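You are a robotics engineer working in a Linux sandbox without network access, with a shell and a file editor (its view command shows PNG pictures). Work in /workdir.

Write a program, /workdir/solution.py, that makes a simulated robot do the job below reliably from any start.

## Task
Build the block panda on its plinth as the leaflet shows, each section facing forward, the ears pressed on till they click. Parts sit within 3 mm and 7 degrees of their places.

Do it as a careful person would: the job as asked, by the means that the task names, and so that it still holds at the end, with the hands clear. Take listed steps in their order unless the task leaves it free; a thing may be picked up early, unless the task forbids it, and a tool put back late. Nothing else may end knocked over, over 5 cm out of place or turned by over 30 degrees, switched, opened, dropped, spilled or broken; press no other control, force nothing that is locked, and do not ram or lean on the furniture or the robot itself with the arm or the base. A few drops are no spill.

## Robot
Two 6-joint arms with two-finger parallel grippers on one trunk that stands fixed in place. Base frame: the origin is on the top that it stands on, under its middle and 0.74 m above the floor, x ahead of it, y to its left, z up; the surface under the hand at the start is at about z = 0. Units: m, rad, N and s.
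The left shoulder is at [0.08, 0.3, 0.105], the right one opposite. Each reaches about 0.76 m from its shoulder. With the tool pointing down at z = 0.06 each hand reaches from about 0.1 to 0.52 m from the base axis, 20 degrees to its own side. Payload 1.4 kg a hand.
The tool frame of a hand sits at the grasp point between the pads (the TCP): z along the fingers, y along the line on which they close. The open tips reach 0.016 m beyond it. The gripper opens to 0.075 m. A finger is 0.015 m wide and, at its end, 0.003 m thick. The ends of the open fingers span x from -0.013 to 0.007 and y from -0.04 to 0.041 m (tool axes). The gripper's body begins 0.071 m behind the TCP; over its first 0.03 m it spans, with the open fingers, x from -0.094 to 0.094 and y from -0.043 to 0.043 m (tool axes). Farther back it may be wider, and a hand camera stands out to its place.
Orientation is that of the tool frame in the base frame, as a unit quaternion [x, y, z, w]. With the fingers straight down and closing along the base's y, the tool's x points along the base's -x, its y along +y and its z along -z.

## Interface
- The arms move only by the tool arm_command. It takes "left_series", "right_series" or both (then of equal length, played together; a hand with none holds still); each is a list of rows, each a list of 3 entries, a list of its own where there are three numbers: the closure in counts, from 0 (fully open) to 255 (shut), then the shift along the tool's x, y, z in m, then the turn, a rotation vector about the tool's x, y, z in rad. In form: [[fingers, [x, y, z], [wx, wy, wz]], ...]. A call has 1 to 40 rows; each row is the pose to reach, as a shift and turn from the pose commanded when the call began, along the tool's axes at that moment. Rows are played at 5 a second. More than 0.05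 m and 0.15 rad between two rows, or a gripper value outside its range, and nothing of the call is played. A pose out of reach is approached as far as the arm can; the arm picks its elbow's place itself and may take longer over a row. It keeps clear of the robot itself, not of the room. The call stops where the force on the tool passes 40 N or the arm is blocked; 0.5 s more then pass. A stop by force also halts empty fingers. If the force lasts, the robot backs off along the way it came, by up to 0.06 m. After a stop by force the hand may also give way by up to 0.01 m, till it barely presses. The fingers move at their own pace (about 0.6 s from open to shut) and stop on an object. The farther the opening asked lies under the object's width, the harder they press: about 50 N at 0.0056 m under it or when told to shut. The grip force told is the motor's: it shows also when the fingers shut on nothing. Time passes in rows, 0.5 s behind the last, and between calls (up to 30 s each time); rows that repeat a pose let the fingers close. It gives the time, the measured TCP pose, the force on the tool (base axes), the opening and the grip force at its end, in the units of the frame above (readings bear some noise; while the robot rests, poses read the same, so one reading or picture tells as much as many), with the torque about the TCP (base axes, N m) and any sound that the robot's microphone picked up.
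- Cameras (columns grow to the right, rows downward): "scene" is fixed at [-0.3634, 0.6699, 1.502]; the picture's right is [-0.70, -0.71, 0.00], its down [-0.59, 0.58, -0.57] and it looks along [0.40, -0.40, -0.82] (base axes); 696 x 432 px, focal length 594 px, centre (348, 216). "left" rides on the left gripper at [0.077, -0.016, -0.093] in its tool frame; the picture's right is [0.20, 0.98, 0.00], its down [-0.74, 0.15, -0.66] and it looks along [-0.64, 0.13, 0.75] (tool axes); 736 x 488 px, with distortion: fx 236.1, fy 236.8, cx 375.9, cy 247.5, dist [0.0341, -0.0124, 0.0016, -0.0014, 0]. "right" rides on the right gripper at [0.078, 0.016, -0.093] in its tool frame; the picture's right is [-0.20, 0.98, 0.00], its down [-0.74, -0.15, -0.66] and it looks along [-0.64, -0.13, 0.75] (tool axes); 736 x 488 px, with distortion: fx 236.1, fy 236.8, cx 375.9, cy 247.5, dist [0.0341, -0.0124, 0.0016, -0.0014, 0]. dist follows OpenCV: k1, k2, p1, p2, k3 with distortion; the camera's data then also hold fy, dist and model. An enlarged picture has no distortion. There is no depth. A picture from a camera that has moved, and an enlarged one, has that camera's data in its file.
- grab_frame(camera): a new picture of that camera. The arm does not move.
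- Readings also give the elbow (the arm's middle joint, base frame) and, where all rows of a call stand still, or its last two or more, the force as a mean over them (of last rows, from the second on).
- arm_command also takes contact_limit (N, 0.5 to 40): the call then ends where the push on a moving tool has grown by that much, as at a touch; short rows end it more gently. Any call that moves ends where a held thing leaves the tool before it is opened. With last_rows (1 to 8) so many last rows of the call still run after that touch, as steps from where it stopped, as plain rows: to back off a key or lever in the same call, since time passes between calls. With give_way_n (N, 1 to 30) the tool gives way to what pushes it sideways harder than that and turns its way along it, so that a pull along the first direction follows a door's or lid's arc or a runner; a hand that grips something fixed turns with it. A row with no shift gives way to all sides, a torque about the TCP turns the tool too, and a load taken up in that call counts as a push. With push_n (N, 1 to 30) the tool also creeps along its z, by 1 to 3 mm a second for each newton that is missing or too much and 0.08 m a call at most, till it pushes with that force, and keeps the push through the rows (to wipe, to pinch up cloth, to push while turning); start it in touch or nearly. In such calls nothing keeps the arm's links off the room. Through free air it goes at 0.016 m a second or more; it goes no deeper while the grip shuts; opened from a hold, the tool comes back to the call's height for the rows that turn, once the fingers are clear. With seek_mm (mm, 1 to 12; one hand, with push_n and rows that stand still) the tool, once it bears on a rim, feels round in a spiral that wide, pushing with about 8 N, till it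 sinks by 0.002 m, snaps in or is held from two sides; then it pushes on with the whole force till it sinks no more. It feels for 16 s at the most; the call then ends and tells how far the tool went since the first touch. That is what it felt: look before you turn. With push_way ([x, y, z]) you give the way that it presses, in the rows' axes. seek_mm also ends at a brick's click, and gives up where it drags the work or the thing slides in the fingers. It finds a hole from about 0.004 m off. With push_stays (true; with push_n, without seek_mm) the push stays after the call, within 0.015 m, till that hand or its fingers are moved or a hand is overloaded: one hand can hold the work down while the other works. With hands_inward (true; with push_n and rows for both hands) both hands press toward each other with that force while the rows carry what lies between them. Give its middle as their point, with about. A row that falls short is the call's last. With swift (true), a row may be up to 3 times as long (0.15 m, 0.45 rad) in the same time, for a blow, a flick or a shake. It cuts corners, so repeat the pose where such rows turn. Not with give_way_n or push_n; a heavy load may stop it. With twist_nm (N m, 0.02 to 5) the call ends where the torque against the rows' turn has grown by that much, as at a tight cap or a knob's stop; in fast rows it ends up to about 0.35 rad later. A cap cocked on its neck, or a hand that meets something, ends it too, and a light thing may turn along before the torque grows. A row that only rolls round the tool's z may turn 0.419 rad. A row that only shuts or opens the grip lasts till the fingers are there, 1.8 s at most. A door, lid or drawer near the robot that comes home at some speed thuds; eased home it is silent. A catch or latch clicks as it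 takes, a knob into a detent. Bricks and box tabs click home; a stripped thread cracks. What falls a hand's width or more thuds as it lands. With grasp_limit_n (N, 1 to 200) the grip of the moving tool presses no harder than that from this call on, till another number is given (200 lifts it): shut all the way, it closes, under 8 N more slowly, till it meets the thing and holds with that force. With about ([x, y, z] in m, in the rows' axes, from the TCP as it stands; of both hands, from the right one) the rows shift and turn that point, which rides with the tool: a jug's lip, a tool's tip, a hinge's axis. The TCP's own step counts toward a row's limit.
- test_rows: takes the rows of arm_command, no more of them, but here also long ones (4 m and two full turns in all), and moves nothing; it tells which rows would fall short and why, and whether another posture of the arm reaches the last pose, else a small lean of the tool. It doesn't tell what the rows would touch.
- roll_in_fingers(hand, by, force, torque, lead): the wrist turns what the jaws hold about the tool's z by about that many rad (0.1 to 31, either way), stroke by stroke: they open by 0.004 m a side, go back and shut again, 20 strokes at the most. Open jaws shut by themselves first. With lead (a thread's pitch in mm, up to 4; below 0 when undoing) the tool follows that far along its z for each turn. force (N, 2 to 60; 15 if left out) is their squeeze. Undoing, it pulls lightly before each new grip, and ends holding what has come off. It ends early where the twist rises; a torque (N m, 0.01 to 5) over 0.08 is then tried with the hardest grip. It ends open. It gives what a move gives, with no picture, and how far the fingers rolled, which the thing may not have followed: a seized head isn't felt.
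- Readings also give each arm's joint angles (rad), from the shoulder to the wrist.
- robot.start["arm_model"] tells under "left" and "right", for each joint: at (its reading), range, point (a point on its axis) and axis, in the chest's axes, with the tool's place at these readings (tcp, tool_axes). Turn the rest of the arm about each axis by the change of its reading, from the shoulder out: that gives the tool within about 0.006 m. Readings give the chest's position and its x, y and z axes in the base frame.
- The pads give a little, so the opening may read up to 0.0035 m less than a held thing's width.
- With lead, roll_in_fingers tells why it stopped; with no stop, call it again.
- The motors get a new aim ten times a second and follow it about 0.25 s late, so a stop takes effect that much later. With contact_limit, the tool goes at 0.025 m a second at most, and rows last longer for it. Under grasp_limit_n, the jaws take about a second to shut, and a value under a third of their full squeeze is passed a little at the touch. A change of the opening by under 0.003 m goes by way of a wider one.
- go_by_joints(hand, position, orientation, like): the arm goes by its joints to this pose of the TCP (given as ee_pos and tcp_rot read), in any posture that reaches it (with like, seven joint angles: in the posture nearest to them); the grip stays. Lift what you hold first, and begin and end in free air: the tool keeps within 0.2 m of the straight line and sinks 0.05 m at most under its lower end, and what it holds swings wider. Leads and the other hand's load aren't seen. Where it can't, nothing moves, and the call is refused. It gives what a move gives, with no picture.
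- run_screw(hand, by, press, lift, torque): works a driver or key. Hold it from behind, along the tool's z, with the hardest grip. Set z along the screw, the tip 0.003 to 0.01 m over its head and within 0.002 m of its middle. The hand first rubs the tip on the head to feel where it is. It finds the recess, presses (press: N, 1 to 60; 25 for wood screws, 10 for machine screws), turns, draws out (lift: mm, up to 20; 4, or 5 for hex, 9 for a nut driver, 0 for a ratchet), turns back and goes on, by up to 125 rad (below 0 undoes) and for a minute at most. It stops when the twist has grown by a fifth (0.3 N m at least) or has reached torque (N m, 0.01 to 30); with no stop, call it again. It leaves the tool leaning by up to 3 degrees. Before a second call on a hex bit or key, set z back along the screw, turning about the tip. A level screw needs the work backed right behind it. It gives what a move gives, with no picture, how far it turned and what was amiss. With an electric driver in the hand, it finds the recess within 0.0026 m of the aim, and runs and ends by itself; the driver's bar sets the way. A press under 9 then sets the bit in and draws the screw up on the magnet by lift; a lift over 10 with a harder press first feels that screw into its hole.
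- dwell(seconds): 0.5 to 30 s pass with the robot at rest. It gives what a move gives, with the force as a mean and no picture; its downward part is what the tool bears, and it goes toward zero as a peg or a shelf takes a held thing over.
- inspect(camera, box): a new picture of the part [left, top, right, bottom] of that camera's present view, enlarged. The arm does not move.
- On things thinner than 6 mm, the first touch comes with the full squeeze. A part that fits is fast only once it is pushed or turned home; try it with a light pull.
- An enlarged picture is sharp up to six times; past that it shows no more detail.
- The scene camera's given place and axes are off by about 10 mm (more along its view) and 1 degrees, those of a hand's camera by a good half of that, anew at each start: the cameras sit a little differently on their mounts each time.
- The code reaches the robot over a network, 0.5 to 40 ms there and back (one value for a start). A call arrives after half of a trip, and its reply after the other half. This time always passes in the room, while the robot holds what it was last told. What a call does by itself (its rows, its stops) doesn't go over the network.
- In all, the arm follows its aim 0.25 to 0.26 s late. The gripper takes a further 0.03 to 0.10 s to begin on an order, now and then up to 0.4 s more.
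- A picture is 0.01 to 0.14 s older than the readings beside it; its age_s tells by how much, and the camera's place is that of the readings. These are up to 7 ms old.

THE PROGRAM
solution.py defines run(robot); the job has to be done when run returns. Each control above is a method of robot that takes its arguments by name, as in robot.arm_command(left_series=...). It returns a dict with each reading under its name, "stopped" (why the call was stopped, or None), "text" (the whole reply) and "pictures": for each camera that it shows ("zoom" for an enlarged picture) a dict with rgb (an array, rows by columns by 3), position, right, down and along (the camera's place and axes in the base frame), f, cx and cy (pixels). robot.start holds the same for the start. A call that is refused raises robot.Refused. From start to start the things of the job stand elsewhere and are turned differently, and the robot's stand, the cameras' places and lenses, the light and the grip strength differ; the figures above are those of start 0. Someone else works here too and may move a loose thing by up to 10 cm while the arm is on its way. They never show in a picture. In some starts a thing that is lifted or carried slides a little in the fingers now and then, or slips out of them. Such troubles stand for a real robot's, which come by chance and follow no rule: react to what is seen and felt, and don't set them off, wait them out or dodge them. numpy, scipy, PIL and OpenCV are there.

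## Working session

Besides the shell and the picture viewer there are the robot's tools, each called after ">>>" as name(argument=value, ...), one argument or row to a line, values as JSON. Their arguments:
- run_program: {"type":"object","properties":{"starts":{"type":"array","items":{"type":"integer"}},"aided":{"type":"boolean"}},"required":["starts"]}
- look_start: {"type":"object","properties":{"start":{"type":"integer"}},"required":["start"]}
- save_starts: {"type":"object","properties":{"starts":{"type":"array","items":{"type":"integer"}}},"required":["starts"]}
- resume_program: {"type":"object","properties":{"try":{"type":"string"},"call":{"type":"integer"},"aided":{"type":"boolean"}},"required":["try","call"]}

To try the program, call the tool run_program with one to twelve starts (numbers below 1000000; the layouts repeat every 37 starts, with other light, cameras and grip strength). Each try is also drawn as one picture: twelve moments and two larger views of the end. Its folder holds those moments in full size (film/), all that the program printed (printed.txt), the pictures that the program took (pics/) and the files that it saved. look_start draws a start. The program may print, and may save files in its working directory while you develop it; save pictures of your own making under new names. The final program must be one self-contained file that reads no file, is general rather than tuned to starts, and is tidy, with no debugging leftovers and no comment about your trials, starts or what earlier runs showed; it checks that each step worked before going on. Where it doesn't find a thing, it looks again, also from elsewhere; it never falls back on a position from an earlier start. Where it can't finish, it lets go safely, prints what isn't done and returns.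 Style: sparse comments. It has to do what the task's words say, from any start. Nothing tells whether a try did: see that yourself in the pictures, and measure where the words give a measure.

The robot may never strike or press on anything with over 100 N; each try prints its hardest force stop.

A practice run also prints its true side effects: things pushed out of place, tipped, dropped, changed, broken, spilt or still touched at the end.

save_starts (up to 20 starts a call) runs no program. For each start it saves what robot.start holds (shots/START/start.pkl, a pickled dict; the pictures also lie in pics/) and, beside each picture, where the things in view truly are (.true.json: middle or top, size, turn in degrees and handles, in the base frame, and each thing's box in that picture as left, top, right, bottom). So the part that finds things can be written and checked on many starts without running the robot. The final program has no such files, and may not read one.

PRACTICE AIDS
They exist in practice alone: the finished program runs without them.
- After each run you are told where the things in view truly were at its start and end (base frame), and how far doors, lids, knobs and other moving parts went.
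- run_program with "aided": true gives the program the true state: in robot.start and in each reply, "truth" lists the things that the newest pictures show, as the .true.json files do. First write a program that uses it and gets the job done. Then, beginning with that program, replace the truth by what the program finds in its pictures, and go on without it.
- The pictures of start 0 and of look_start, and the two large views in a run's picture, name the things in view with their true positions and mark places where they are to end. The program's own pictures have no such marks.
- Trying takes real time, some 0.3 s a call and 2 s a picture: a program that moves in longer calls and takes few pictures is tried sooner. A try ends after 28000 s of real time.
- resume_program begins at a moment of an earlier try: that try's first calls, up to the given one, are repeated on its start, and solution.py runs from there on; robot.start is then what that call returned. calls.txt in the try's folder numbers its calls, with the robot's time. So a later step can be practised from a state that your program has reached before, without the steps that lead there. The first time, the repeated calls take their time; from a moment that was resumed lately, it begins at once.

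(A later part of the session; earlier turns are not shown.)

```bash
cd /workdir; cat src/e_room.py src/f_plan.py
```

```text
# ---------------------------------------------------------------- keeping clear

def balls(points, radius):
    points = np.reshape(points, (-1, 3))
    return np.c_[points, np.full(len(points), radius)]


def moved(M, B):
    P = apply(M, B[:, :3])
    return np.concatenate([P, np.broadcast_to(B[:, 3:], P.shape[:-1] + (1,))], -1)


def finger_balls():
    out = []
    for z in np.array([16, 11, 5, -1, -7, -13, -21, -30, -39, -48, -56, -70]) * MM:
        a, b, t = [np.interp(-z, -FINGER[:, 0], column) for column in FINGER.T[1:]]
        step = 7 * MM + (16 * MM - z) / 10
        out += [balls([[x, t, z] for x in spaced(a, b, step)], (16 * MM - z) / 40),
                balls([[x, 0, z] for x in spaced(a, b, 2.5 * step)], 0)]
    return np.concatenate(out)


FINGER_BALLS = finger_balls()
BODY_BALLS = np.r_[balls([[x, y, -.082] for x in spaced(-.084, -.004, .02) for y in spaced(-.04, .04, .02)], .018),
                   balls(spaced([-.044, 0, -.115], [-.044, 0, -.175], .02), .038), balls([-.08, 0, -.115], .028)]
CAMERA_BALLS = np.r_[balls([.085, -.017, -.102], .02), balls(spaced([-.01, 0, -.117], [.07, -.015, -.107], .012), .01)]
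LINK_BALLS = {1: balls(spaced([0, 0, 0], [0, 0, UPPER_ARM], .04), .045),
              2: np.r_[balls(spaced([.04, 0, .05], [FOREARM[0], 0, FOREARM[1]], .035), .045), balls([0, 0, 0], .055)],
              3: balls([[0, 0, -.035], [0, 0, -WRIST], [.06, 0, -WRIST]], .045)}


def hand_balls(hand, gap):
    finger = FINGER_BALLS + [0, gap / 2, 0, 0]
    return np.r_[finger, finger * [1, -1, 1, 1], BODY_BALLS, CAMERA_BALLS * [1, SIDE[hand], 1, 1]]


@functools.lru_cache(None)
def part_balls(shape):
    return balls(np.r_[skin(shape.lo, shape.hi, .012), shape.pegs + [0, 0, PEG_HEIGHT]], 1 * MM)


def solid(pose, lo, hi, rounding=0.):
    """A rounded box as one row: axes, middle, half size, rounding."""
    lo, hi = np.array(lo, float), np.array(hi, float)
    return np.r_[pose[:3, :3].ravel(), apply(pose, (lo + hi) / 2), (hi - lo) / 2, rounding]


def solids(shape, pose):
    return [solid(pose, lo, hi, RIB[0] * (k < len(shape.boxes)) / 2) for k, (lo, hi) in enumerate(shape.hull)]


def box_distance(P, S):
    """From each of the points to each of the solids."""
    R = S[:, :9].reshape(-1, 3, 3)
    d = abs(P @ R - S[:, None, 9:12] @ R) - S[:, None, 12:15]
    return np.sqrt((np.maximum(d, 0) ** 2).sum(2)) + np.minimum(d.max(2), 0) - S[:, 15:]


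def clearance(B, S, enough=.03):
    """How far a set of balls, or each of an array of such sets, is from the solids."""
    flat = B.reshape(-1, 4)
    out = np.full(len(flat), enough)
    lo, hi = flat[:, :3].min(0), flat[:, :3].max(0)
    reach = flat[:, 3].max() + enough
    half = (abs(S[:, :9]).reshape(-1, 3, 3) @ S[:, 12:15, None])[..., 0] + S[:, 15:] + reach
    near = ((S[:, 9:12] + half > lo) & (S[:, 9:12] - half < hi)).all(1)
    if len(flat) < 1000:
        if near.any():
            out = np.minimum(out, box_distance(flat[:, :3], S[near]).min(0) - flat[:, 3])
    else:
        x, y, z, r = np.ascontiguousarray(flat.T)
        for s, h in zip(S[near], half[near] - reach + enough):
            k = np.flatnonzero((z - r < s[11] + h[2]) & (abs(x - s[9]) - r < h[0]) & (abs(y - s[10]) - r < h[1]))
            out[k] = np.minimum(out[k], box_distance(flat[k, :3], s[None])[0] - r[k])
    return out.reshape(B.shape[:-1]).min(-1)


HERE = np.eye(4)
STAND = [solid(HERE, (-2, -2, -1), (2, 2, 0)),
         solid(HERE, (-.012, -.012, -.1), (.012, .012, .06), .038), solid(HERE, (-.1, 0, .1), (0, 0, .7), .025),
         *[solid(shift(.06, y), *box) for y in (.3, -.3) for box in
           [((-.037, -.101, 0), (.037, .101, .012)), ((0, 0, 0), (0, 0, .1), .05)]]]
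MAT_SIZE = np.array([.32, .79, .009])
RIM_WIDTH, RIM_HEIGHT = 6 * MM, 13 * MM
LEAFLET_WIDTH, LEAFLET_LENGTH, LEAFLET_LEAN = .42, .3, 25 * DEG
GRID_STEP = 5 * MM
GRID = np.stack(np.meshgrid(spaced(-.1, .75, GRID_STEP), spaced(-.8, .85, GRID_STEP), 0, indexing='ij'), -1)[:, :, 0]


def mat_solids(pose):
    w, d = MAT_SIZE[:2] / 2
    rims = [solid(pose @ turn(2, k * np.pi / 2), (a, -b - RIM_WIDTH, 0), (a + RIM_WIDTH, b + RIM_WIDTH, RIM_HEIGHT))
            for k, (a, b) in enumerate([(w, d), (d, w)] * 2)]
    return rims + [solid(pose, (-w, -d, 0), (w, d, MAT_SIZE[2]))]


def leaflet_solids(pose, extra=0.):
    """The leaflet's frame lies at the middle of its foot, with x to its back."""
    w = LEAFLET_WIDTH / 2 + extra
    return [solid(pose @ turn(1, LEAFLET_LEAN), (0, -w, 0), (.01, w, LEAFLET_LENGTH), 3 * MM),
            solid(pose, (0, -w, 0), (.19, w, .006)), solid(pose, (.08, -w, 0), (.19, w, .17))]


class Thing:
    def __init__(self, kind, pose):
        self.kind, self.shape, self.pose = kind, SHAPES[kind], pose
        self.step, self.doubt, self.looks = None, 0, 0

    def middle(self):
        return apply(self.pose, self.shape.middle)

    def body(self):
        return self.shape, self.pose

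    def upright(self):
        return self.pose[2, 2] > .9


class Room:
    """What is known to stand on the table."""

    def __init__(self):
        self.things, self.clutter = [], []
        self.plinth = self.mat = self.leaflet = None
        self.floor = np.zeros(GRID.shape[:2])

    def obstacles(self, without=(), extra=()):
        out = STAND + self.clutter + list(extra)
        if self.mat is not None:
            out += mat_solids(self.mat)
        out += leaflet_solids(shift(.46), .6) if self.leaflet is None else leaflet_solids(self.leaflet)
        return np.array(out + [s for t in self.things if t not in without for s in solids(t.shape, t.pose)])

    def level(self, point):
        """The height of the surface there."""
        on_mat = self.mat is not None and (abs(apply(inv(self.mat), point))[:2] < MAT_SIZE[:2] / 2).all()
        return MAT_SIZE[2] * on_mat

    def seen_free(self, point):
        """Whether the ground has been seen around there."""
        i, j = np.round((point[:2] - GRID[0, 0, :2]) / GRID_STEP).astype(int)
        return (self.floor[i - 8:i + 9, j - 8:j + 9] > 0).mean() > .8


PARKED = np.array([-.7, -.9, 2.1, .9, np.pi / 2, 0])


class Chain:
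    """An arm's geometry. Its joint angles are the true ones: the readings plus the zero offsets."""

    def __init__(self, hand):
        self.hand, self.offsets = hand, np.zeros(6)
        self.q = PARKED
        self.gap, self.other = WIDEST, None

    def tool(self, q=None):
        return links(self.hand, self.q if q is None else q)[-1]

    def slack(self, q):
        """How far the joints are from their limits, and the elbow from being straight."""
        r = q - self.offsets
        return np.nan_to_num(np.minimum(np.minimum(r - JOINT_LOW, JOINT_HIGH - r).min(-1), (q[..., 2] - .4) / 2), nan=-9)

    def lean(self, q):
        return np.maximum(np.nan_to_num(q[..., 3]) - self.offsets[3] - JOINT_HIGH[3] + .01, 0)

    def solve(self, M, pivot=None):
        """Joints for the pose, leaning outward about the pivot as far as the wrist's limit asks; and that lean."""
        pivot, total = M[:3, 3] if pivot is None else pivot, 0
        for _ in range(12):
            q = joints_for(self.hand, M)
            over = self.lean(q)
            if over < 2e-3:
                break
            pan = -SIDE[self.hand] * q[0]
            M = frame(pivot) @ frame(R=rot(np.array([np.sin(pan), -np.cos(pan), 0]) * over * .7)) @ frame(-pivot) @ M
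            total += over * .7
        return (q if self.slack(q) > 0 else None), total

    def body(self, q, gap, load=None):
        L = links(self.hand, q)
        hand = hand_balls(self.hand, gap)
        return moved(L[-1], hand if load is None else np.r_[hand, load]), [moved(L[k], b) for k, b in LINK_BALLS.items()]

    def outline(self):
        """The whole arm as a few solids."""
        L = links(self.hand, self.q)
        return [solid(L[1], (0, 0, 0), (0, 0, UPPER_ARM), .05), solid(L[2], (0, 0, .02), (FOREARM[0], 0, FOREARM[1]), .045),
                solid(L[3], (0, 0, -WRIST), (.06, 0, 0), .045), solid(L[6], (-.08, -.04, -.18), (.085, .04, 0), .025)]

    def clear(self, q, gap, S, load=None):
        hand, (upper, *rest) = self.body(q, gap, load)
        own = solid(links(self.hand, q)[1], (0, 0, 0), (0, 0, UPPER_ARM), .04)
        return min(clearance(hand, np.r_[S, [own]]), clearance(np.concatenate([upper[3:], *rest]), S))
# ---------------------------------------------------------------- planning

PAD = np.array([-1, 0, 9]) * MM
HOVER = 24 * MM
HOLD = np.dtype([('pose', float, (4, 4)), ('width', float), ('cost', float)])
Plan = collections.namedtuple('Plan', 'thing arm hold care goal final cost')
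# The play between an open finger and the part, the margin to other things, how far a part may lean
# as it is put on, and whether the pads may meet it askew.
Care = collections.namedtuple('Care', 'play margin lean askew')
CARES = [Care(4.5 * MM, 2.5 * MM, 1 * DEG, False), Care(3 * MM, 1.2 * MM, 4 * DEG, False),
         Care(3 * MM, 1.5 * MM, 4 * DEG, True), Care(2.2 * MM, 0, 8 * DEG, False), Care(2.2 * MM, -1 * MM, 8 * DEG, True)]


def holds_of(poses, widths):
    holds = np.zeros(len(poses), HOLD)
    holds['pose'], holds['width'] = poses, widths
    return holds


def spans(shape, G, points):
    """Where lines along the closing axis, through these points of the tool, enter and leave the part."""
    way = G[:, None, :3, 1] + 1e-12
    start = apply(G, points)
    enter, leave = np.full(start.shape[:2], 1.), np.full(start.shape[:2], -1.)
    for lo, hi in shape.boxes:
        a, b = (lo - start) / way, (hi - start) / way
        a, b = np.minimum(a, b).max(2), np.maximum(a, b).min(2)
        enter, leave = np.where(a < b, np.minimum(enter, a), enter), np.where(a < b, np.maximum(leave, b), leave)
    return enter, leave


@functools.lru_cache(None)
def grasps(shape, askew=False):
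    """Tool poses in the part's frame at which both pads meet it, and the width between the pads."""
    def stations(k):
        inner = shape.middle[k] + np.arange(-24, 25, 8) * MM
        ends = [e for d in (3.5 * MM, 6 * MM, 12 * MM) for e in (shape.lo[k] + d, shape.hi[k] - d)]
        every = np.unique(np.round(np.r_[inner, ends], 5))
        return every[abs(every - shape.middle[k]) < 25 * MM]

    if askew:
        rng = np.random.default_rng(0)
        G = rng.choice(grasps(shape)['pose'], 120000)
        way, angle = rng.uniform(0, 2 * np.pi, len(G)), rng.uniform(6, 32, len(G)) * DEG
        skew = np.tile(frame(PAD), (len(G), 1, 1))
        skew[:, :3, :3] = Rotation.from_rotvec(np.c_[np.cos(way), 0 * way, np.sin(way)] * angle[:, None]).as_matrix()
        skew[:, :3, 3] += rng.uniform(-4, 4, (len(G), 3)) * MM
        G = G @ skew @ frame(-PAD)
        enter, leave = spans(shape, G, np.array([[0, 0, 12], [-5, 0, 15], [5, 0, 15], [5, 0, 0], [-20, 0, 0]]) * MM)
        lo, hi = enter.min(1), leave.max(1)
        keep = (enter[:, 0] < lo + 7 * MM) & (leave[:, 0] > hi - 7 * MM) & (hi - lo < 66 * MM)
    else:
        G = np.array([frame(np.roll([0, *spot], k), np.roll(np.diag([sign, sign, 1]), k - 1, 0)) for k in range(3)
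                      for spot in itertools.product(stations((k + 1) % 3), stations((k + 2) % 3)) for sign in (1, -1)])
        enter, leave = spans(shape, G, corners((-3 * MM,) * 3, (3 * MM,) * 3) * [1, 0, 1])
        lo, hi = enter.min(1), leave.max(1)
        keep = (np.ptp(enter, axis=1) < 1e-6) & (np.ptp(leave, axis=1) < 1e-6) & (lo < hi) & (hi - lo < 60 * MM)
    G, lo, hi = G[keep], lo[keep], hi[keep]
    G[:, :3, 3] += G[:, :3, 1] * ((lo + hi) / 2)[:, None]
    if askew:
        holds = holds_of(G, np.ceil((hi - lo) / (2 * MM)) * 2 * MM)
        holds['cost'] = angle[keep] / (6 * DEG)
        return holds
    spins = np.array([turn(1, a) for a in np.arange(0, 360, 6) * DEG]) @ frame(-PAD)
    return holds_of((G[:, None] @ spins).reshape(-1, 4, 4), np.repeat(np.round(hi - lo, 5), len(spins)))


def varied(holds, count):
    """The cheapest holds, with those of a direction that is already among them put further back."""
    holds = holds[np.argsort(holds['cost'])]
    used, rank = collections.Counter(), []
    for cost, key in zip(holds['cost'], map(tuple, np.round(holds['pose'][:, :3, 1:3] * 3).reshape(-1, 6))):
        rank.append(cost + .7 * used[key])
        used[key] += 1
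    return holds[np.argsort(rank)[:count]]


def tilt_of(M):
    """How far the tool is tilted from straight down, counted positive with the camera on the low side."""
    return np.arctan2(-M[..., 2, 0], -M[..., 2, 2])


def rise_above(shape, pose, tool):
    """The lift that takes the finger tips well over the part."""
    return apply(pose, shape.corners)[:, 2].max() - tool[2, 3] + 30 * MM


def rated(holds, shape, pose):
    """Holds near the part's middle, deep enough and with the camera looking past it, are the best."""
    holds = holds.copy()
    M = pose @ holds['pose']
    pad = apply(M, PAD[None])[:, 0]
    aside = pad - apply(pose, shape.middle)
    depth = apply(pose, corners(shape.lo, shape.hi))[:, 2].max() - pad[:, 2]
    holds['cost'] += norm(aside[:, :2]) / (12 * MM) + 3 * np.exp(-depth / (5 * MM)) + (tilt_of(M) / DEG - 18) ** 2 / 600
    return holds


class Planner:
    def __init__(self, room, arms):
        self.room, self.arms = room, arms
        self.rng = np.random.default_rng(0)

    def sift(self, arm, thing, pose, holds, care, final=False, without=()):
        """Those holds with which the arm can have the part at that pose, with the cost of it added."""
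        M = pose @ holds['pose']
        k = (abs(M[:, 2, 1]) < .6) & (M[:, 2, 2] < -.3)
        holds, M = holds[k], M[k]
        low, high = (joints_for(arm.hand, shift(z=z) @ M) for z in (6 * MM, HOVER))
        lean = arm.lean(low) * .7
        low[:, 3] = high[:, 3] = np.minimum(low[:, 3], 1)
        slack = np.minimum(arm.slack(low), arm.slack(high))
        k = (slack > 3 * DEG) & (lean <= care.lean * final)
        holds, M = holds[k], M[k]
        holds['cost'] += lean[k] / DEG + 6 * np.exp(-slack[k] / (6 * DEG))
        S = self.room.obstacles((thing, *without))
        free = np.zeros(len(M))
        for width in np.unique(holds['width']):
            B = hand_balls(arm.hand, width + 2 * care.play)
            same = np.flatnonzero(holds['width'] == width)
            for sample in (B[::-9], B):
                if len(same):
                    free[same] = clearance(moved(M[same], sample), S, 8 * MM)
                    same = same[free[same] > care.margin]
        holds['cost'] += 6 * np.exp(-free / (2.5 * MM))
        return holds[free > care.margin]

    def passes(self, arm, thing, pose, hold, care, without=()):
        """Whether the open hand can go straight down to that hold, and up from it."""
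        S, own = self.room.obstacles((thing, *without)), np.array(solids(thing.shape, pose))
        tool, gap = pose @ hold['pose'], hold['width'] + 2 * care.play
        for z in spaced(0, rise_above(thing.shape, pose, tool), 12 * MM):
            q, lean = arm.solve(shift(z=z) @ tool)
            if q is None or lean > care.lean + z * 4 or arm.clear(q, gap, S) < care.margin - .3 * MM:
                return False
            if clearance(arm.body(q, gap)[0], own) < care.play / 2 - 1 * MM:
                return False
        return True

    def usable(self, thing, poses, care, final=False, without=()):
        """For each arm that has any, the best holds of the part at one of these poses."""
        found = {}
        for arm in self.arms:
            holds = [h for pose in poses for h in varied(rated(self.sift(
                arm, thing, pose, grasps(thing.shape, care.askew and not final), care, final, without), thing.shape, pose), 80)
                if self.passes(arm, thing, pose, h, care, without)]
            if holds:
                found[arm] = np.array(holds)
        return found

    def direct(self, thing, goals, care):
        """The best way to one of the goals with a single grasp."""
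        plans = []
        for arm in self.arms if not care.askew else ():
            takes = self.sift(arm, thing, thing.pose, grasps(thing.shape), care)
            for goal in goals:
                holds = varied(rated(self.sift(arm, thing, goal, takes, care, True), thing.shape, goal), 100)
                plans += [Plan(thing, arm, h, care, goal, True, h['cost']) for h in holds]
        return next((p for p in sorted(plans, key=lambda p: p.cost)
                     if all(self.passes(p.arm, thing, M, p.hold, care) for M in (thing.pose, p.goal))), None)

    def resting_places(self, thing, avoid):
        """Upright poses in free spots of the table, the roomy and near ones first."""
        shape = thing.shape
        spots = [(x, y, self.room.level((x, y, 0))) for x in spaced(.08, .48, .02) for y in spaced(-.5, .6, .02)]
        turns = np.array([turn(2, a) @ shift(*-shape.middle[:2]) for a in np.arange(0, 360, 30) * DEG])
        poses = (np.array([frame(p) for p in spots if self.room.seen_free(p)])[:, None] @ turns).reshape(-1, 4, 4)
        B = moved(poses, balls(skin([*shape.lo[:2], 0], [*shape.hi[:2], 0], .016), 0))
        B[..., 2] = 12 * MM
        S = self.room.obstacles([thing], avoid)
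        free = clearance(B, S[S[:, 11] + abs(S[:, 6:9] * S[:, 12:15]).sum(1) + S[:, 15] > 11 * MM], .04)
        cost = 2 * np.exp(-(free - .01) / .012) + norm(poses[:, :3, 3] - thing.middle()) / .25 + self.rng.random(len(free))
        order = np.argsort(cost)
        order = order[free[order] > .011]
        return poses[order], cost[order]

    def by_table(self, thing, goals, care, avoid=(), takes=None):
        """A move to a free spot, from which one of the goals (if there are any) can then be reached."""
        takes = takes or self.usable(thing, [thing.pose], care)
        leaves = self.usable(thing, goals, care, True) if takes and goals else {}
        if not takes or goals and not leaves:
            return None
        poses, costs = self.resting_places(thing, avoid)
        for sets in (takes, leaves) if goals else (takes,):
            reach = np.any([arm.slack(joints_for(arm.hand, poses @ G)) > 10 * DEG
                            for arm, holds in sets.items() for G in varied(holds, 12)['pose']], 0)
            poses, costs = poses[reach], costs[reach]

        def best_at(pose, sets):
            ranked = [(h['cost'], arm, h) for arm, holds in sets.items() for h in self.sift(arm, thing, pose, holds, care)]
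            return next((r for r in sorted(ranked, key=lambda r: r[0])[:8] if self.passes(r[1], thing, pose, r[2], care)), None)

        plans = []
        for pose, cost in zip(poses[:500], costs):
            second = best_at(pose, leaves) if goals else (0,)
            first = second and best_at(pose, takes)
            if first:
                plans.append(Plan(thing, *first[1:], care, pose, False, cost + first[0] + second[0]))
            if len(plans) == 12:
                break
        return min(plans, key=lambda p: p.cost, default=None)

    def clearing(self, thing, care, depth=2):
        """A move that takes away a neighbour which is in the way of every grasp."""
        near = sorted((t for t in self.room.things if t.step is None and t is not thing),
                      key=lambda t: norm(t.middle() - thing.middle()))[:4]
        if self.usable(thing, [thing.pose], care) or not self.usable(thing, [thing.pose], care, without=near):
            return None
        avoid = [solid(frame(thing.middle()), (0, 0, -.1), (0, 0, .1), .14)]
        for group in [*itertools.combinations(near, 1), *itertools.combinations(near, 2), near]:
            if self.usable(thing, [thing.pose], care, without=group):
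                for other in group:
                    plan = self.by_table(other, [], care, avoid) or depth > 1 and self.clearing(other, care, depth - 1)
                    if plan:
                        return plan
        return None

    def next_move(self, parts, goals):
        """The next move toward having one of these parts at one of the goals."""
        for care in CARES:
            for way in (self.direct, self.by_table, lambda t, *_: self.clearing(t, care)):
                plans = list(filter(None, (way(t, goals, care) for t in parts)))
                if plans:
                    return min(plans, key=lambda p: p.cost)
        return None

    def route(self, arm, goal, gap, load=None, without=()):
        """Joint angles to pass through, on straight lines, on the way to the goal."""
        S = self.room.obstacles(without, arm.other.outline())
        ends = [arm.q, goal]
        tight = [arm.clear(q, gap, S, load) for q in ends]
        places = [arm.tool(q)[:3, 3] for q in ends]

        def passable(a, b, margin):
            points = spaced(a, b, 2.5 * DEG)
            for q in points[np.argsort(np.arange(len(points)) * .618 % 1)]:
                p = arm.tool(q)[:3, 3]
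                need = min([margin] + [c - 1.5 * MM + norm(p - e) * margin * 6 for c, e in zip(tight, places)])
                if arm.clear(q, gap, S, load) < need:
                    return False
            return True

        nodes = list(ends)
        for q, z in itertools.product(ends, (.025, .05, .09, .14, .2)):
            M = arm.tool(q)
            inward = unit([.06, .3 * SIDE[arm.hand], 0] - M[:3, 3] * [1, 1, 0])
            nodes += [arm.solve(frame(inward * z * k + [0, 0, z]) @ M)[0] for k in (0, .6)]
        nodes = [q for q in nodes if q is not None]
        for more, margin in ((0, .016), (30, .014), (0, .008), (60, .003)):
            known = {}
            for _ in range(more):
                q = ends[0] + self.rng.random() * (ends[1] - ends[0]) + self.rng.normal(size=6) * .35
                q[1:3] = self.rng.uniform([-.9, 1.5], [.3, 2.1])
                if arm.slack(q) > 0 and arm.clear(q, gap, S, load) > .02:
                    nodes.append(q)
            Q = np.array(nodes)
            length = norm((Q[:, None] - Q) * [1, 1.5, 1.5, .7, .5, .3]) + .15
            for _ in range(400):
                for (i, j), ok in known.items():
                    if not ok:
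                        length[i, j] = length[j, i] = 0
                before = dijkstra(length, indices=0, return_predecessors=True)[1]
                if before[1] < 0:
                    break
                path = [1]
                while path[0]:
                    path.insert(0, before[path[0]])
                for edge in map(tuple, map(sorted, zip(path, path[1:]))):
                    if edge not in known:
                        known[edge] = passable(*Q[list(edge)], margin)
                    if not known[edge]:
                        break
                else:
                    return Q[path[1:]]
        return None
```

```bash
cd /workdir; cat src/g_arm.py; cat dev/env.py dev/x1.py dev/lay.py dev/t12.py solution.py
```

```text
# ---------------------------------------------------------------- driving an arm

class Trouble(Exception):
    """A step has not worked as it should."""


class Arm(Chain):
    def __init__(self, robot, hand):
        super().__init__(hand)
        self.robot, self.counts, self.gains = robot, 0, np.ones(3)
        self.take_in(robot.start)
        picture = robot.start['pictures'][hand]
        self.K = self.view_of(picture, HERE).K
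        self.size = np.array(picture['rgb'].shape[1::-1])
        axes = Rotation.from_matrix(np.c_[picture['right'], picture['down'], picture['along']]).as_matrix()
        self.mount = self.fitted_mount = inv(self.tool()) @ frame(picture['position'], axes)

    def take_in(self, reply):
        self.reply = reply
        self.reading = np.delete(reply[self.hand + '_joint angles'], 2)
        self.q, self.gap = self.reading + self.offsets, reply[self.hand + '_finger_gap']

    def camera(self, reading=None):
        return self.tool((self.reading if reading is None else reading) + self.offsets) @ self.mount

    def play(self, path, **options):
        """Plays one row for each set of joint angles; tells why it was stopped, if it was."""
        for k in range(0, len(path), 40):
            back = inv(self.tool(self.reading))
            steps = [back @ self.tool(q - self.offsets) for q in path[k:k + 40]]
            rows = [[self.counts, M[:3, 3].tolist(), rotvec(M).tolist()] for M in steps]
            self.take_in(self.robot.arm_command(**{self.hand + '_series': rows}, **options))
            if self.reply['stopped']:
                return self.reply['stopped']
        return None

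    def pass_through(self, points):
        """Goes on straight lines of the joints, easing in and out of each."""
        path = [self.q]
        for q in points:
            start = path[-1]
            poses = [self.tool(p) for p in np.linspace(start, q, 9)]
            pace = max(max(norm(d[:3]) / .045, norm(d[3:]) / .135) for d in map(offset, poses, poses[1:]))
            n = int(8 * pace) + 4
            speed = np.minimum(np.minimum(np.arange(1, n + 1), np.arange(n, 0, -1)), 2.5)
            path += [start + (q - start) * share for share in np.cumsum(speed) / speed.sum()]
        while len(path) > 1:
            last = max(k for k in range(1, min(len(path), 41))
                       if norm(offset(self.tool(), self.tool(path[k]))[3:]) < 2.8 or k == 1)
            last = next((k - 1 for k in range(2, last) if norm(offset(self.tool(), self.tool(path[k]))[3:]) > 2.8), last)
            stopped = self.play(path[1:last + 1])
            if stopped:
                return stopped
            path = path[last:]
        return None

    def line(self, M, pivot=None, step=12 * MM, **options):
        """Goes straight to a near pose, as far as it can be reached."""
        start = self.tool()
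        d = offset(start, M)
        n = int(max(norm(d[:3]) / step, norm(d[3:]) / .06)) + 1
        path = [self.solve(nudge(start, d * k / n), pivot)[0] for k in range(1, n + 1)]
        path = list(itertools.takewhile(lambda q: q is not None, path))
        if not path:
            return 'out of reach'
        return self.play(path + path[-1:], **options)

    def open_to(self, gap):
        self.counts = int(np.clip(round(255 * (1 - gap / WIDEST)), 0, 255))

    def set_fingers(self, gap):
        self.open_to(gap)
        self.play([self.q] * 3)

    def view_of(self, picture, pose):
        K = np.array([[picture['f'], 0, picture['cx']], [0, picture.get('fy', picture['f']), picture['cy']], [0, 0, 1]])
        rgb = np.clip(picture['rgb'] * np.float32(self.gains), 0, 255)
        view = View(rgb.astype(np.float32), K, pose)
        if np.any(picture.get('dist', 0)):
            view.rgb, view.valid = (cv2.undistort(a, K, np.array(picture['dist'])) for a in (view.rgb, view.valid))
        return view

    def shoot(self, points=None):
        """A whole picture, or one enlarged around these points."""
        if points is None:
            return self.view_of(self.robot.grab_frame(camera=self.hand)['pictures'][self.hand], self.camera())
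        X = apply(inv(self.camera()), points) @ self.K.T
        uv = np.clip(X[:, :2] / np.maximum(X[:, 2:], .01), 0, self.size)
        size = self.size * np.clip((np.ptp(uv, axis=0) / self.size).max(), 1 / 6, .9)
        corner = np.clip((uv.min(0) + uv.max(0) - size) / 2, 0, self.size - size)
        reply = self.robot.inspect(camera=self.hand, box=[int(v) for v in (*corner, *corner + size)])
        return self.view_of(reply['pictures']['zoom'], self.camera())

    def hide_hand(self, view, bodies=()):
        """Masks what the hand hides."""
        tool = view.pose @ inv(self.mount)
        d = Drawing(view, [(s, tool @ M) for s, M in fingers(self.gap)] + list(bodies), False)
        hidden = np.isin(d.body, (0, 1))[d.face] | view.cover([solid(tool, (-.094, -.052, -.1), (.008, .052, -.062))])
        view.valid = view.valid * ~grown(hidden, view.K[0, 0] * .014)
        return view

    def find_mount(self, views):
        """Where the camera truly sits, from the open fingers in pictures with different backgrounds."""
        view = View(np.max([v.rgb for v in views], 0), views[0].K, self.mount)
        tips = np.array([0, 0, .016])
        small = view.scaled(.25)
        dark = np.float32(np.clip(4.45 - colour_features(small.rgb)[..., 0], -.4, .4))[..., None] * np.ones(6, np.float32)
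        way = unit(tips - self.mount[:3, 3])
        trials = []
        for depth in (-.012, -.006, 0, .006, .012):
            score, uv = slide(small, dark, [(s, frame(way * depth) @ M) for s, M in fingers(self.gap)], 22)
            ray = unit(small.rays(small.project(tips) + uv))
            trials.append((score, self.mount[:3, 3] + ray * (norm(tips - self.mount[:3, 3]) + depth)))
        hand = Rigid(frame(max(trials, key=lambda t: t[0])[1]), [(s, frame(-tips) @ M) for s, M in fingers(self.gap)],
                     spread(6, .4))
        view.valid[int(view.project([.006, 0, -.028])[1]):] = 0
        align(view, [hand], [], [(k, blur, False, False) for k, blur in
                                 ((.25, 2), (.25, 2), (.25, 1.5), (.5, 2), (.5, 1.5), (1, 1.5), (1, 1))])
        self.mount = self.fitted_mount = frame(tips) @ inv(hand.pose) @ self.mount


Sighting = collections.namedtuple('Sighting', 'arm reading thing relative weight')
JOINT_AXES = [(2, -1), (1, 0), (1, 0), (1, 0), (0, 1), (2, 1)]


def cross_matrix(v):
    return np.cross(np.eye(3), v)


def sighting(arm, thing, rigid, camera):
    """A thing's pose as seen from the camera, weighted by the fit and by how loosely the arm holds its pose."""
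    lever = np.block([[np.eye(3), -cross_matrix(rigid.pose[:3, 3] - camera[:3, 3])], [np.zeros((3, 3)), np.eye(3)]])
    variance = 4 * np.linalg.inv(rigid.seen + spread(30, 10)) + lever @ np.linalg.inv(spread(1.5, .3)) @ lever.T
    return Sighting(arm, arm.reading, thing, inv(camera) @ rigid.pose, np.linalg.inv(variance))


def calibrate(arms, sightings, level_of):
    """Finds the joints' zero offsets and the things' poses that agree best with all sightings."""
    things = list(dict.fromkeys(s.thing for s in sightings))
    n = 12 * len(arms)
    for _ in range(5):
        H, g = np.zeros((n + 6 * len(things),) * 2), np.zeros(n + 6 * len(things))

        def add(columns, J, weight, error, robust=True):
            if robust:
                weight = weight / (1 + error @ weight @ error / 20)
            H[np.ix_(columns, columns)] += J.T @ weight @ J
            g[columns] -= J.T @ weight @ error

        for k, arm in enumerate(arms):
            add(12 * k + np.arange(6), np.eye(6), np.eye(6) / (2.5 * DEG) ** 2, arm.offsets, False)
            add(12 * k + np.arange(6, 12), np.eye(6), spread(.6, .6), offset(HERE, arm.mount @ inv(arm.fitted_mount)), False)
        for k, thing in enumerate(things):
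            level, doubt = level_of(thing)
            error = [0, 0, thing.pose[2, 3] - level, *np.cross([0, 0, 1], thing.pose[:3, 2])]
            add(n + 6 * k + np.arange(6), np.eye(6), spread([1e4, 1e4, doubt], [.5, .5, 1e4]) * thing.upright(), np.array(error))
        for s in sightings:
            L = links(s.arm.hand, s.reading + s.arm.offsets)
            seen = L[-1] @ s.arm.mount @ s.relative
            axes = [M[:3, a] * (sign * SIDE[s.arm.hand] or 1) for M, (a, sign) in zip(L, JOINT_AXES)] + list(L[-1][:3, :3].T)
            turns = [np.r_[np.cross(a, seen[:3, 3] - M[:3, 3]), a] for a, M in zip(axes, L + [L[-1]] * 2)]
            J = np.c_[np.array(turns[:6]).T, np.r_[L[-1][:3, :3], np.zeros((3, 3))], np.array(turns[6:]).T, -np.eye(6)]
            add(np.r_[12 * arms.index(s.arm) + np.arange(12), n + 6 * things.index(s.thing) + np.arange(6)],
                J, s.weight, offset(s.thing.pose, seen))
        step = np.linalg.solve(H, g)
        for arm, d in zip(arms, step[:n].reshape(-1, 12)):
            arm.offsets = arm.offsets + d[:6]
            arm.mount, arm.q = nudge(HERE, d[6:]) @ arm.mount, arm.reading + arm.offsets
        for thing, d in zip(things, step[n:].reshape(-1, 6)):
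            thing.pose = nudge(thing.pose, d)
import glob,sys,pickle,os,time,json
os.environ["OPENBLAS_NUM_THREADS"]="1"
for _f in sorted(glob.glob('/workdir/src/*.py')): exec(compile(open(_f).read(),_f,'exec'),globals())
np.set_printoptions(precision=4,suppress=True,linewidth=170)
NAMES={'weighted plinth':'plinth','hip section':'hip','belly section':'belly','panda arm':'arm','panda leg':'leg','panda foot':'foot','shoulder section':'shoulder','panda scarf':'scarf','snout section':'snout','eye section':'eyes','head top':'head','panda ear':'ear'}
def true_pose(t):
    k=NAMES[t['name']];s=SHAPES[k];M=frame(t['centre'])@turn(2,t['yaw']*DEG)
    hz=(s.lo[2]+s.hi[2]+(PEG_HEIGHT if len(s.pegs) else 0))/2
    return k,M@shift(-s.middle[0],-s.middle[1],-hz)
def pic_view(c):
    K=np.array([[c['f'],0,c['cx']],[0,c.get('fy',c['f']),c['cy']],[0,0,1]]);rgb=c['rgb']
    if 'dist' in c: rgb=cv2.undistort(rgb,K,np.array(c['dist']))
    return View(rgb,K,frame(c['position'],Rotation.from_matrix(np.c_[c['right'],c['down'],c['along']]).as_matrix()))
def overlay(view,bodies,fine=True,gam=.7,col=(255,0,255),mode='body'):
    d=Drawing(view,bodies,fine);g=d.group[d.face]
    if mode=='body': g=(d.body[d.face]+1)*64+d.colour[g]*2+(d.kind[g]==0)*(g>0)
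    g=g.astype(np.uint16);e=cv2.dilate(g,np.ones((2,2)))!=cv2.erode(g,np.ones((2,2)))
    o=((view.rgb/255.)**gam*255).astype(np.uint8);o[e]=o[e]*.35+np.array(col)*.65;return o
def sheet(ims,n=4,path='/workdir/m.png',size=None):
    if size: ims=[cv2.resize(i,size,interpolation=cv2.INTER_AREA) for i in ims]
    ims=ims+[ims[0]*0]*(-len(ims)%n)
    cv2.imwrite(path,np.vstack([np.hstack(ims[i:i+n]) for i in range(0,len(ims),n)])[...,::-1])
def label(im,s,y=18):
    im=np.ascontiguousarray(im);cv2.putText(im,s,(4,y),0,.55,(0,0,0),3);cv2.putText(im,s,(4,y),0,.55,(255,255,0),1);return im
def fmt(d): return np.r_[d[:3]/MM,d[3:]/DEG].round(2)
def tool(p,yaw=0,tilt=0,side=0): return frame(p)@turn(2,yaw*DEG)@turn(1,-tilt*DEG)@turn(0,side*DEG)@DOWN
def tcp(r,h): return frame(r[h+'_ee_pos'],Rotation.from_quat(r[h+'_tcp_rot']).as_matrix())
def go(robot,h,M):
    q=joints_for(h,M)
    assert (q>JOINT_LOW).all() and (q<JOINT_HIGH).all(),q
    return robot.go_by_joints(hand=h,position=M[:3,3].tolist(),orientation=Rotation.from_matrix(M[:3,:3]).as_quat().tolist(),like=np.insert(q,2,0).tolist())
def rel(robot,h,A,B,g,n=1,hold=0,**k):
    D=inv(A)@B;w=rotvec(D)
    return robot.arm_command(**{h+'_series':[[g,(D[:3,3]*min(1,i/n)).tolist(),(w*min(1,i/n)).tolist()] for i in range(1,n+1+hold)]},**k)
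def layout(st):
    L={}
    for f in sorted(glob.glob(f'/workdir/shots/{st}/pics/*.true.json')):
        for t in json.load(open(f))['things']: L[(t['name'],tuple(t['centre'][:2]))]=t
    return list(L.values())
exec(open('/workdir/dev/env.py').read());exec(open('/workdir/dev/lay.py').read())
def room_of(st):
    L=layout(st);room=Room()
    room.things=[Thing(*true_pose(t)) for t in L if t['name'] in NAMES]
    best=None
    for x in (.345,.295):
        for y in np.arange(-.145,.31,.05):
            room.mat=shift(x,y);e=sum(abs(apply(t.pose,t.shape.corners)[:,2].min()-room.level(t.middle()))>.004 for t in room.things)+abs(y-room.things[0].pose[1,3])*3+abs(x+.02-room.things[0].pose[0,3])*3
            if best is None or e<best[0]: best=(e,x,y)
    room.mat=shift(*best[1:]);room.leaflet=shift(best[1]+.19,best[2])
    if st in (2,9): room.leaflet=shift(.535,{2:-.025,9:-.07}[st])
    for t in room.things: t.pose[2,3]+=room.level(t.middle())-apply(t.pose,t.shape.corners)[:,2].min()
    return room
if __name__=='__main__':
  rng=np.random.default_rng(int(sys.argv[1]))
  for st in map(int,sys.argv[2:] or range(20)):
    room=room_of(st);arms=[Chain(h) for h in HANDS];P=Planner(room,arms);pl=room.things[0];out=[];t0=time.time()
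    for a,b in zip(arms,arms[::-1]): a.other=b;a.offsets=rng.normal(size=6)*2*DEG*(sys.argv[1]!='0')
    for n,s in enumerate(STEPS[1:],1):
        goal=pl.pose@s.place;res='';c=[t for t in room.things if t.kind==s.kind and t.step is None]
        if not c: room.things.append(Thing(s.kind,goal));room.things[-1].step=n;out.append('none');continue
        for _ in range(5):
            m=p=P.next_move(c,[goal]+[goal@HALF_TURN]*(s.kind in SYMMETRIC))
            if not m: t=c[0];res+='FAIL'+str(t.middle().round(2));break
            t=p.thing;final=p.final;a=p.arm;res+='*'*CARES.index(p.care)+('' if t in c else '('+t.kind+')')+a.hand[0]
            tool=t.pose@p.hold['pose'];q=a.solve(shift(z=rise_above(t.shape,t.pose,tool))@tool)[0]
            r=P.route(a,q,p.hold['width']+2*p.care.play);res+='!' if r is None else str(len(r))
            a.q=a.solve(shift(z=.02)@tool)[0]
            q=a.solve(frame(apply(frame(R=goal[:3,:3]),s.aside)*final+[0,0,HOVER])@p.goal@p.hold['pose'])[0]
            r=None if q is None else P.route(a,q,p.hold['width'],moved(inv(p.hold['pose']),part_balls(t.shape)),[t]);res+='!' if r is None else str(len(r))
            t.pose=p.goal;tool=t.pose@p.hold['pose'];a.q=a.solve(shift(z=rise_above(t.shape,t.pose,tool))@tool)[0]
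            r=P.route(a,PARKED,p.hold['width']+2*p.care.play);res+='!' if r is None else '';a.q=PARKED
            if final: break
        t.pose=goal;t.step=n;out.append(res)
    print('%2d'%st,' '.join(out),round(time.time()-t0,1),flush=True)
exec(open('/workdir/dev/env.py').read());exec(open('/workdir/dev/x1.py').read())
def run(robot):
    out=[]
    go(robot,'right',tool([.3,-.3,.25],20,50))
    rr=go(robot,'right',tool([.31,-.05,.20],80,68))
    for M,gs in [(tool([.3,.17,.13],0,0),(0,255)),(tool([.3,.17,.13],-90,0),(0,255)),(tool([.3,.17,.13],45,0),(0,)),(tool([.3,.17,.13],-45,0),(0,))]:
        r=go(robot,'left',M)
        for g in gs:
            r=rel(robot,'left',M,M,g,1,4)
            v=pic_view(robot.grab_frame(camera='right')['pictures']['right'])
            P=apply(M,corners([-.1,-.05,-.1],[.1,.05,.02]));uv=v.project(P);lo=np.maximum(uv.min(0),0);hi=np.minimum(uv.max(0),v.size)
            z=robot.inspect(camera='right',box=[*map(int,lo),*map(int,hi)])['pictures']['zoom']
            out.append(dict(M=tcp(r,'left'),gap=r['left_finger_gap'],z=z,full=v.rgb))
    pickle.dump(out,open('g.pkl','wb'))
```

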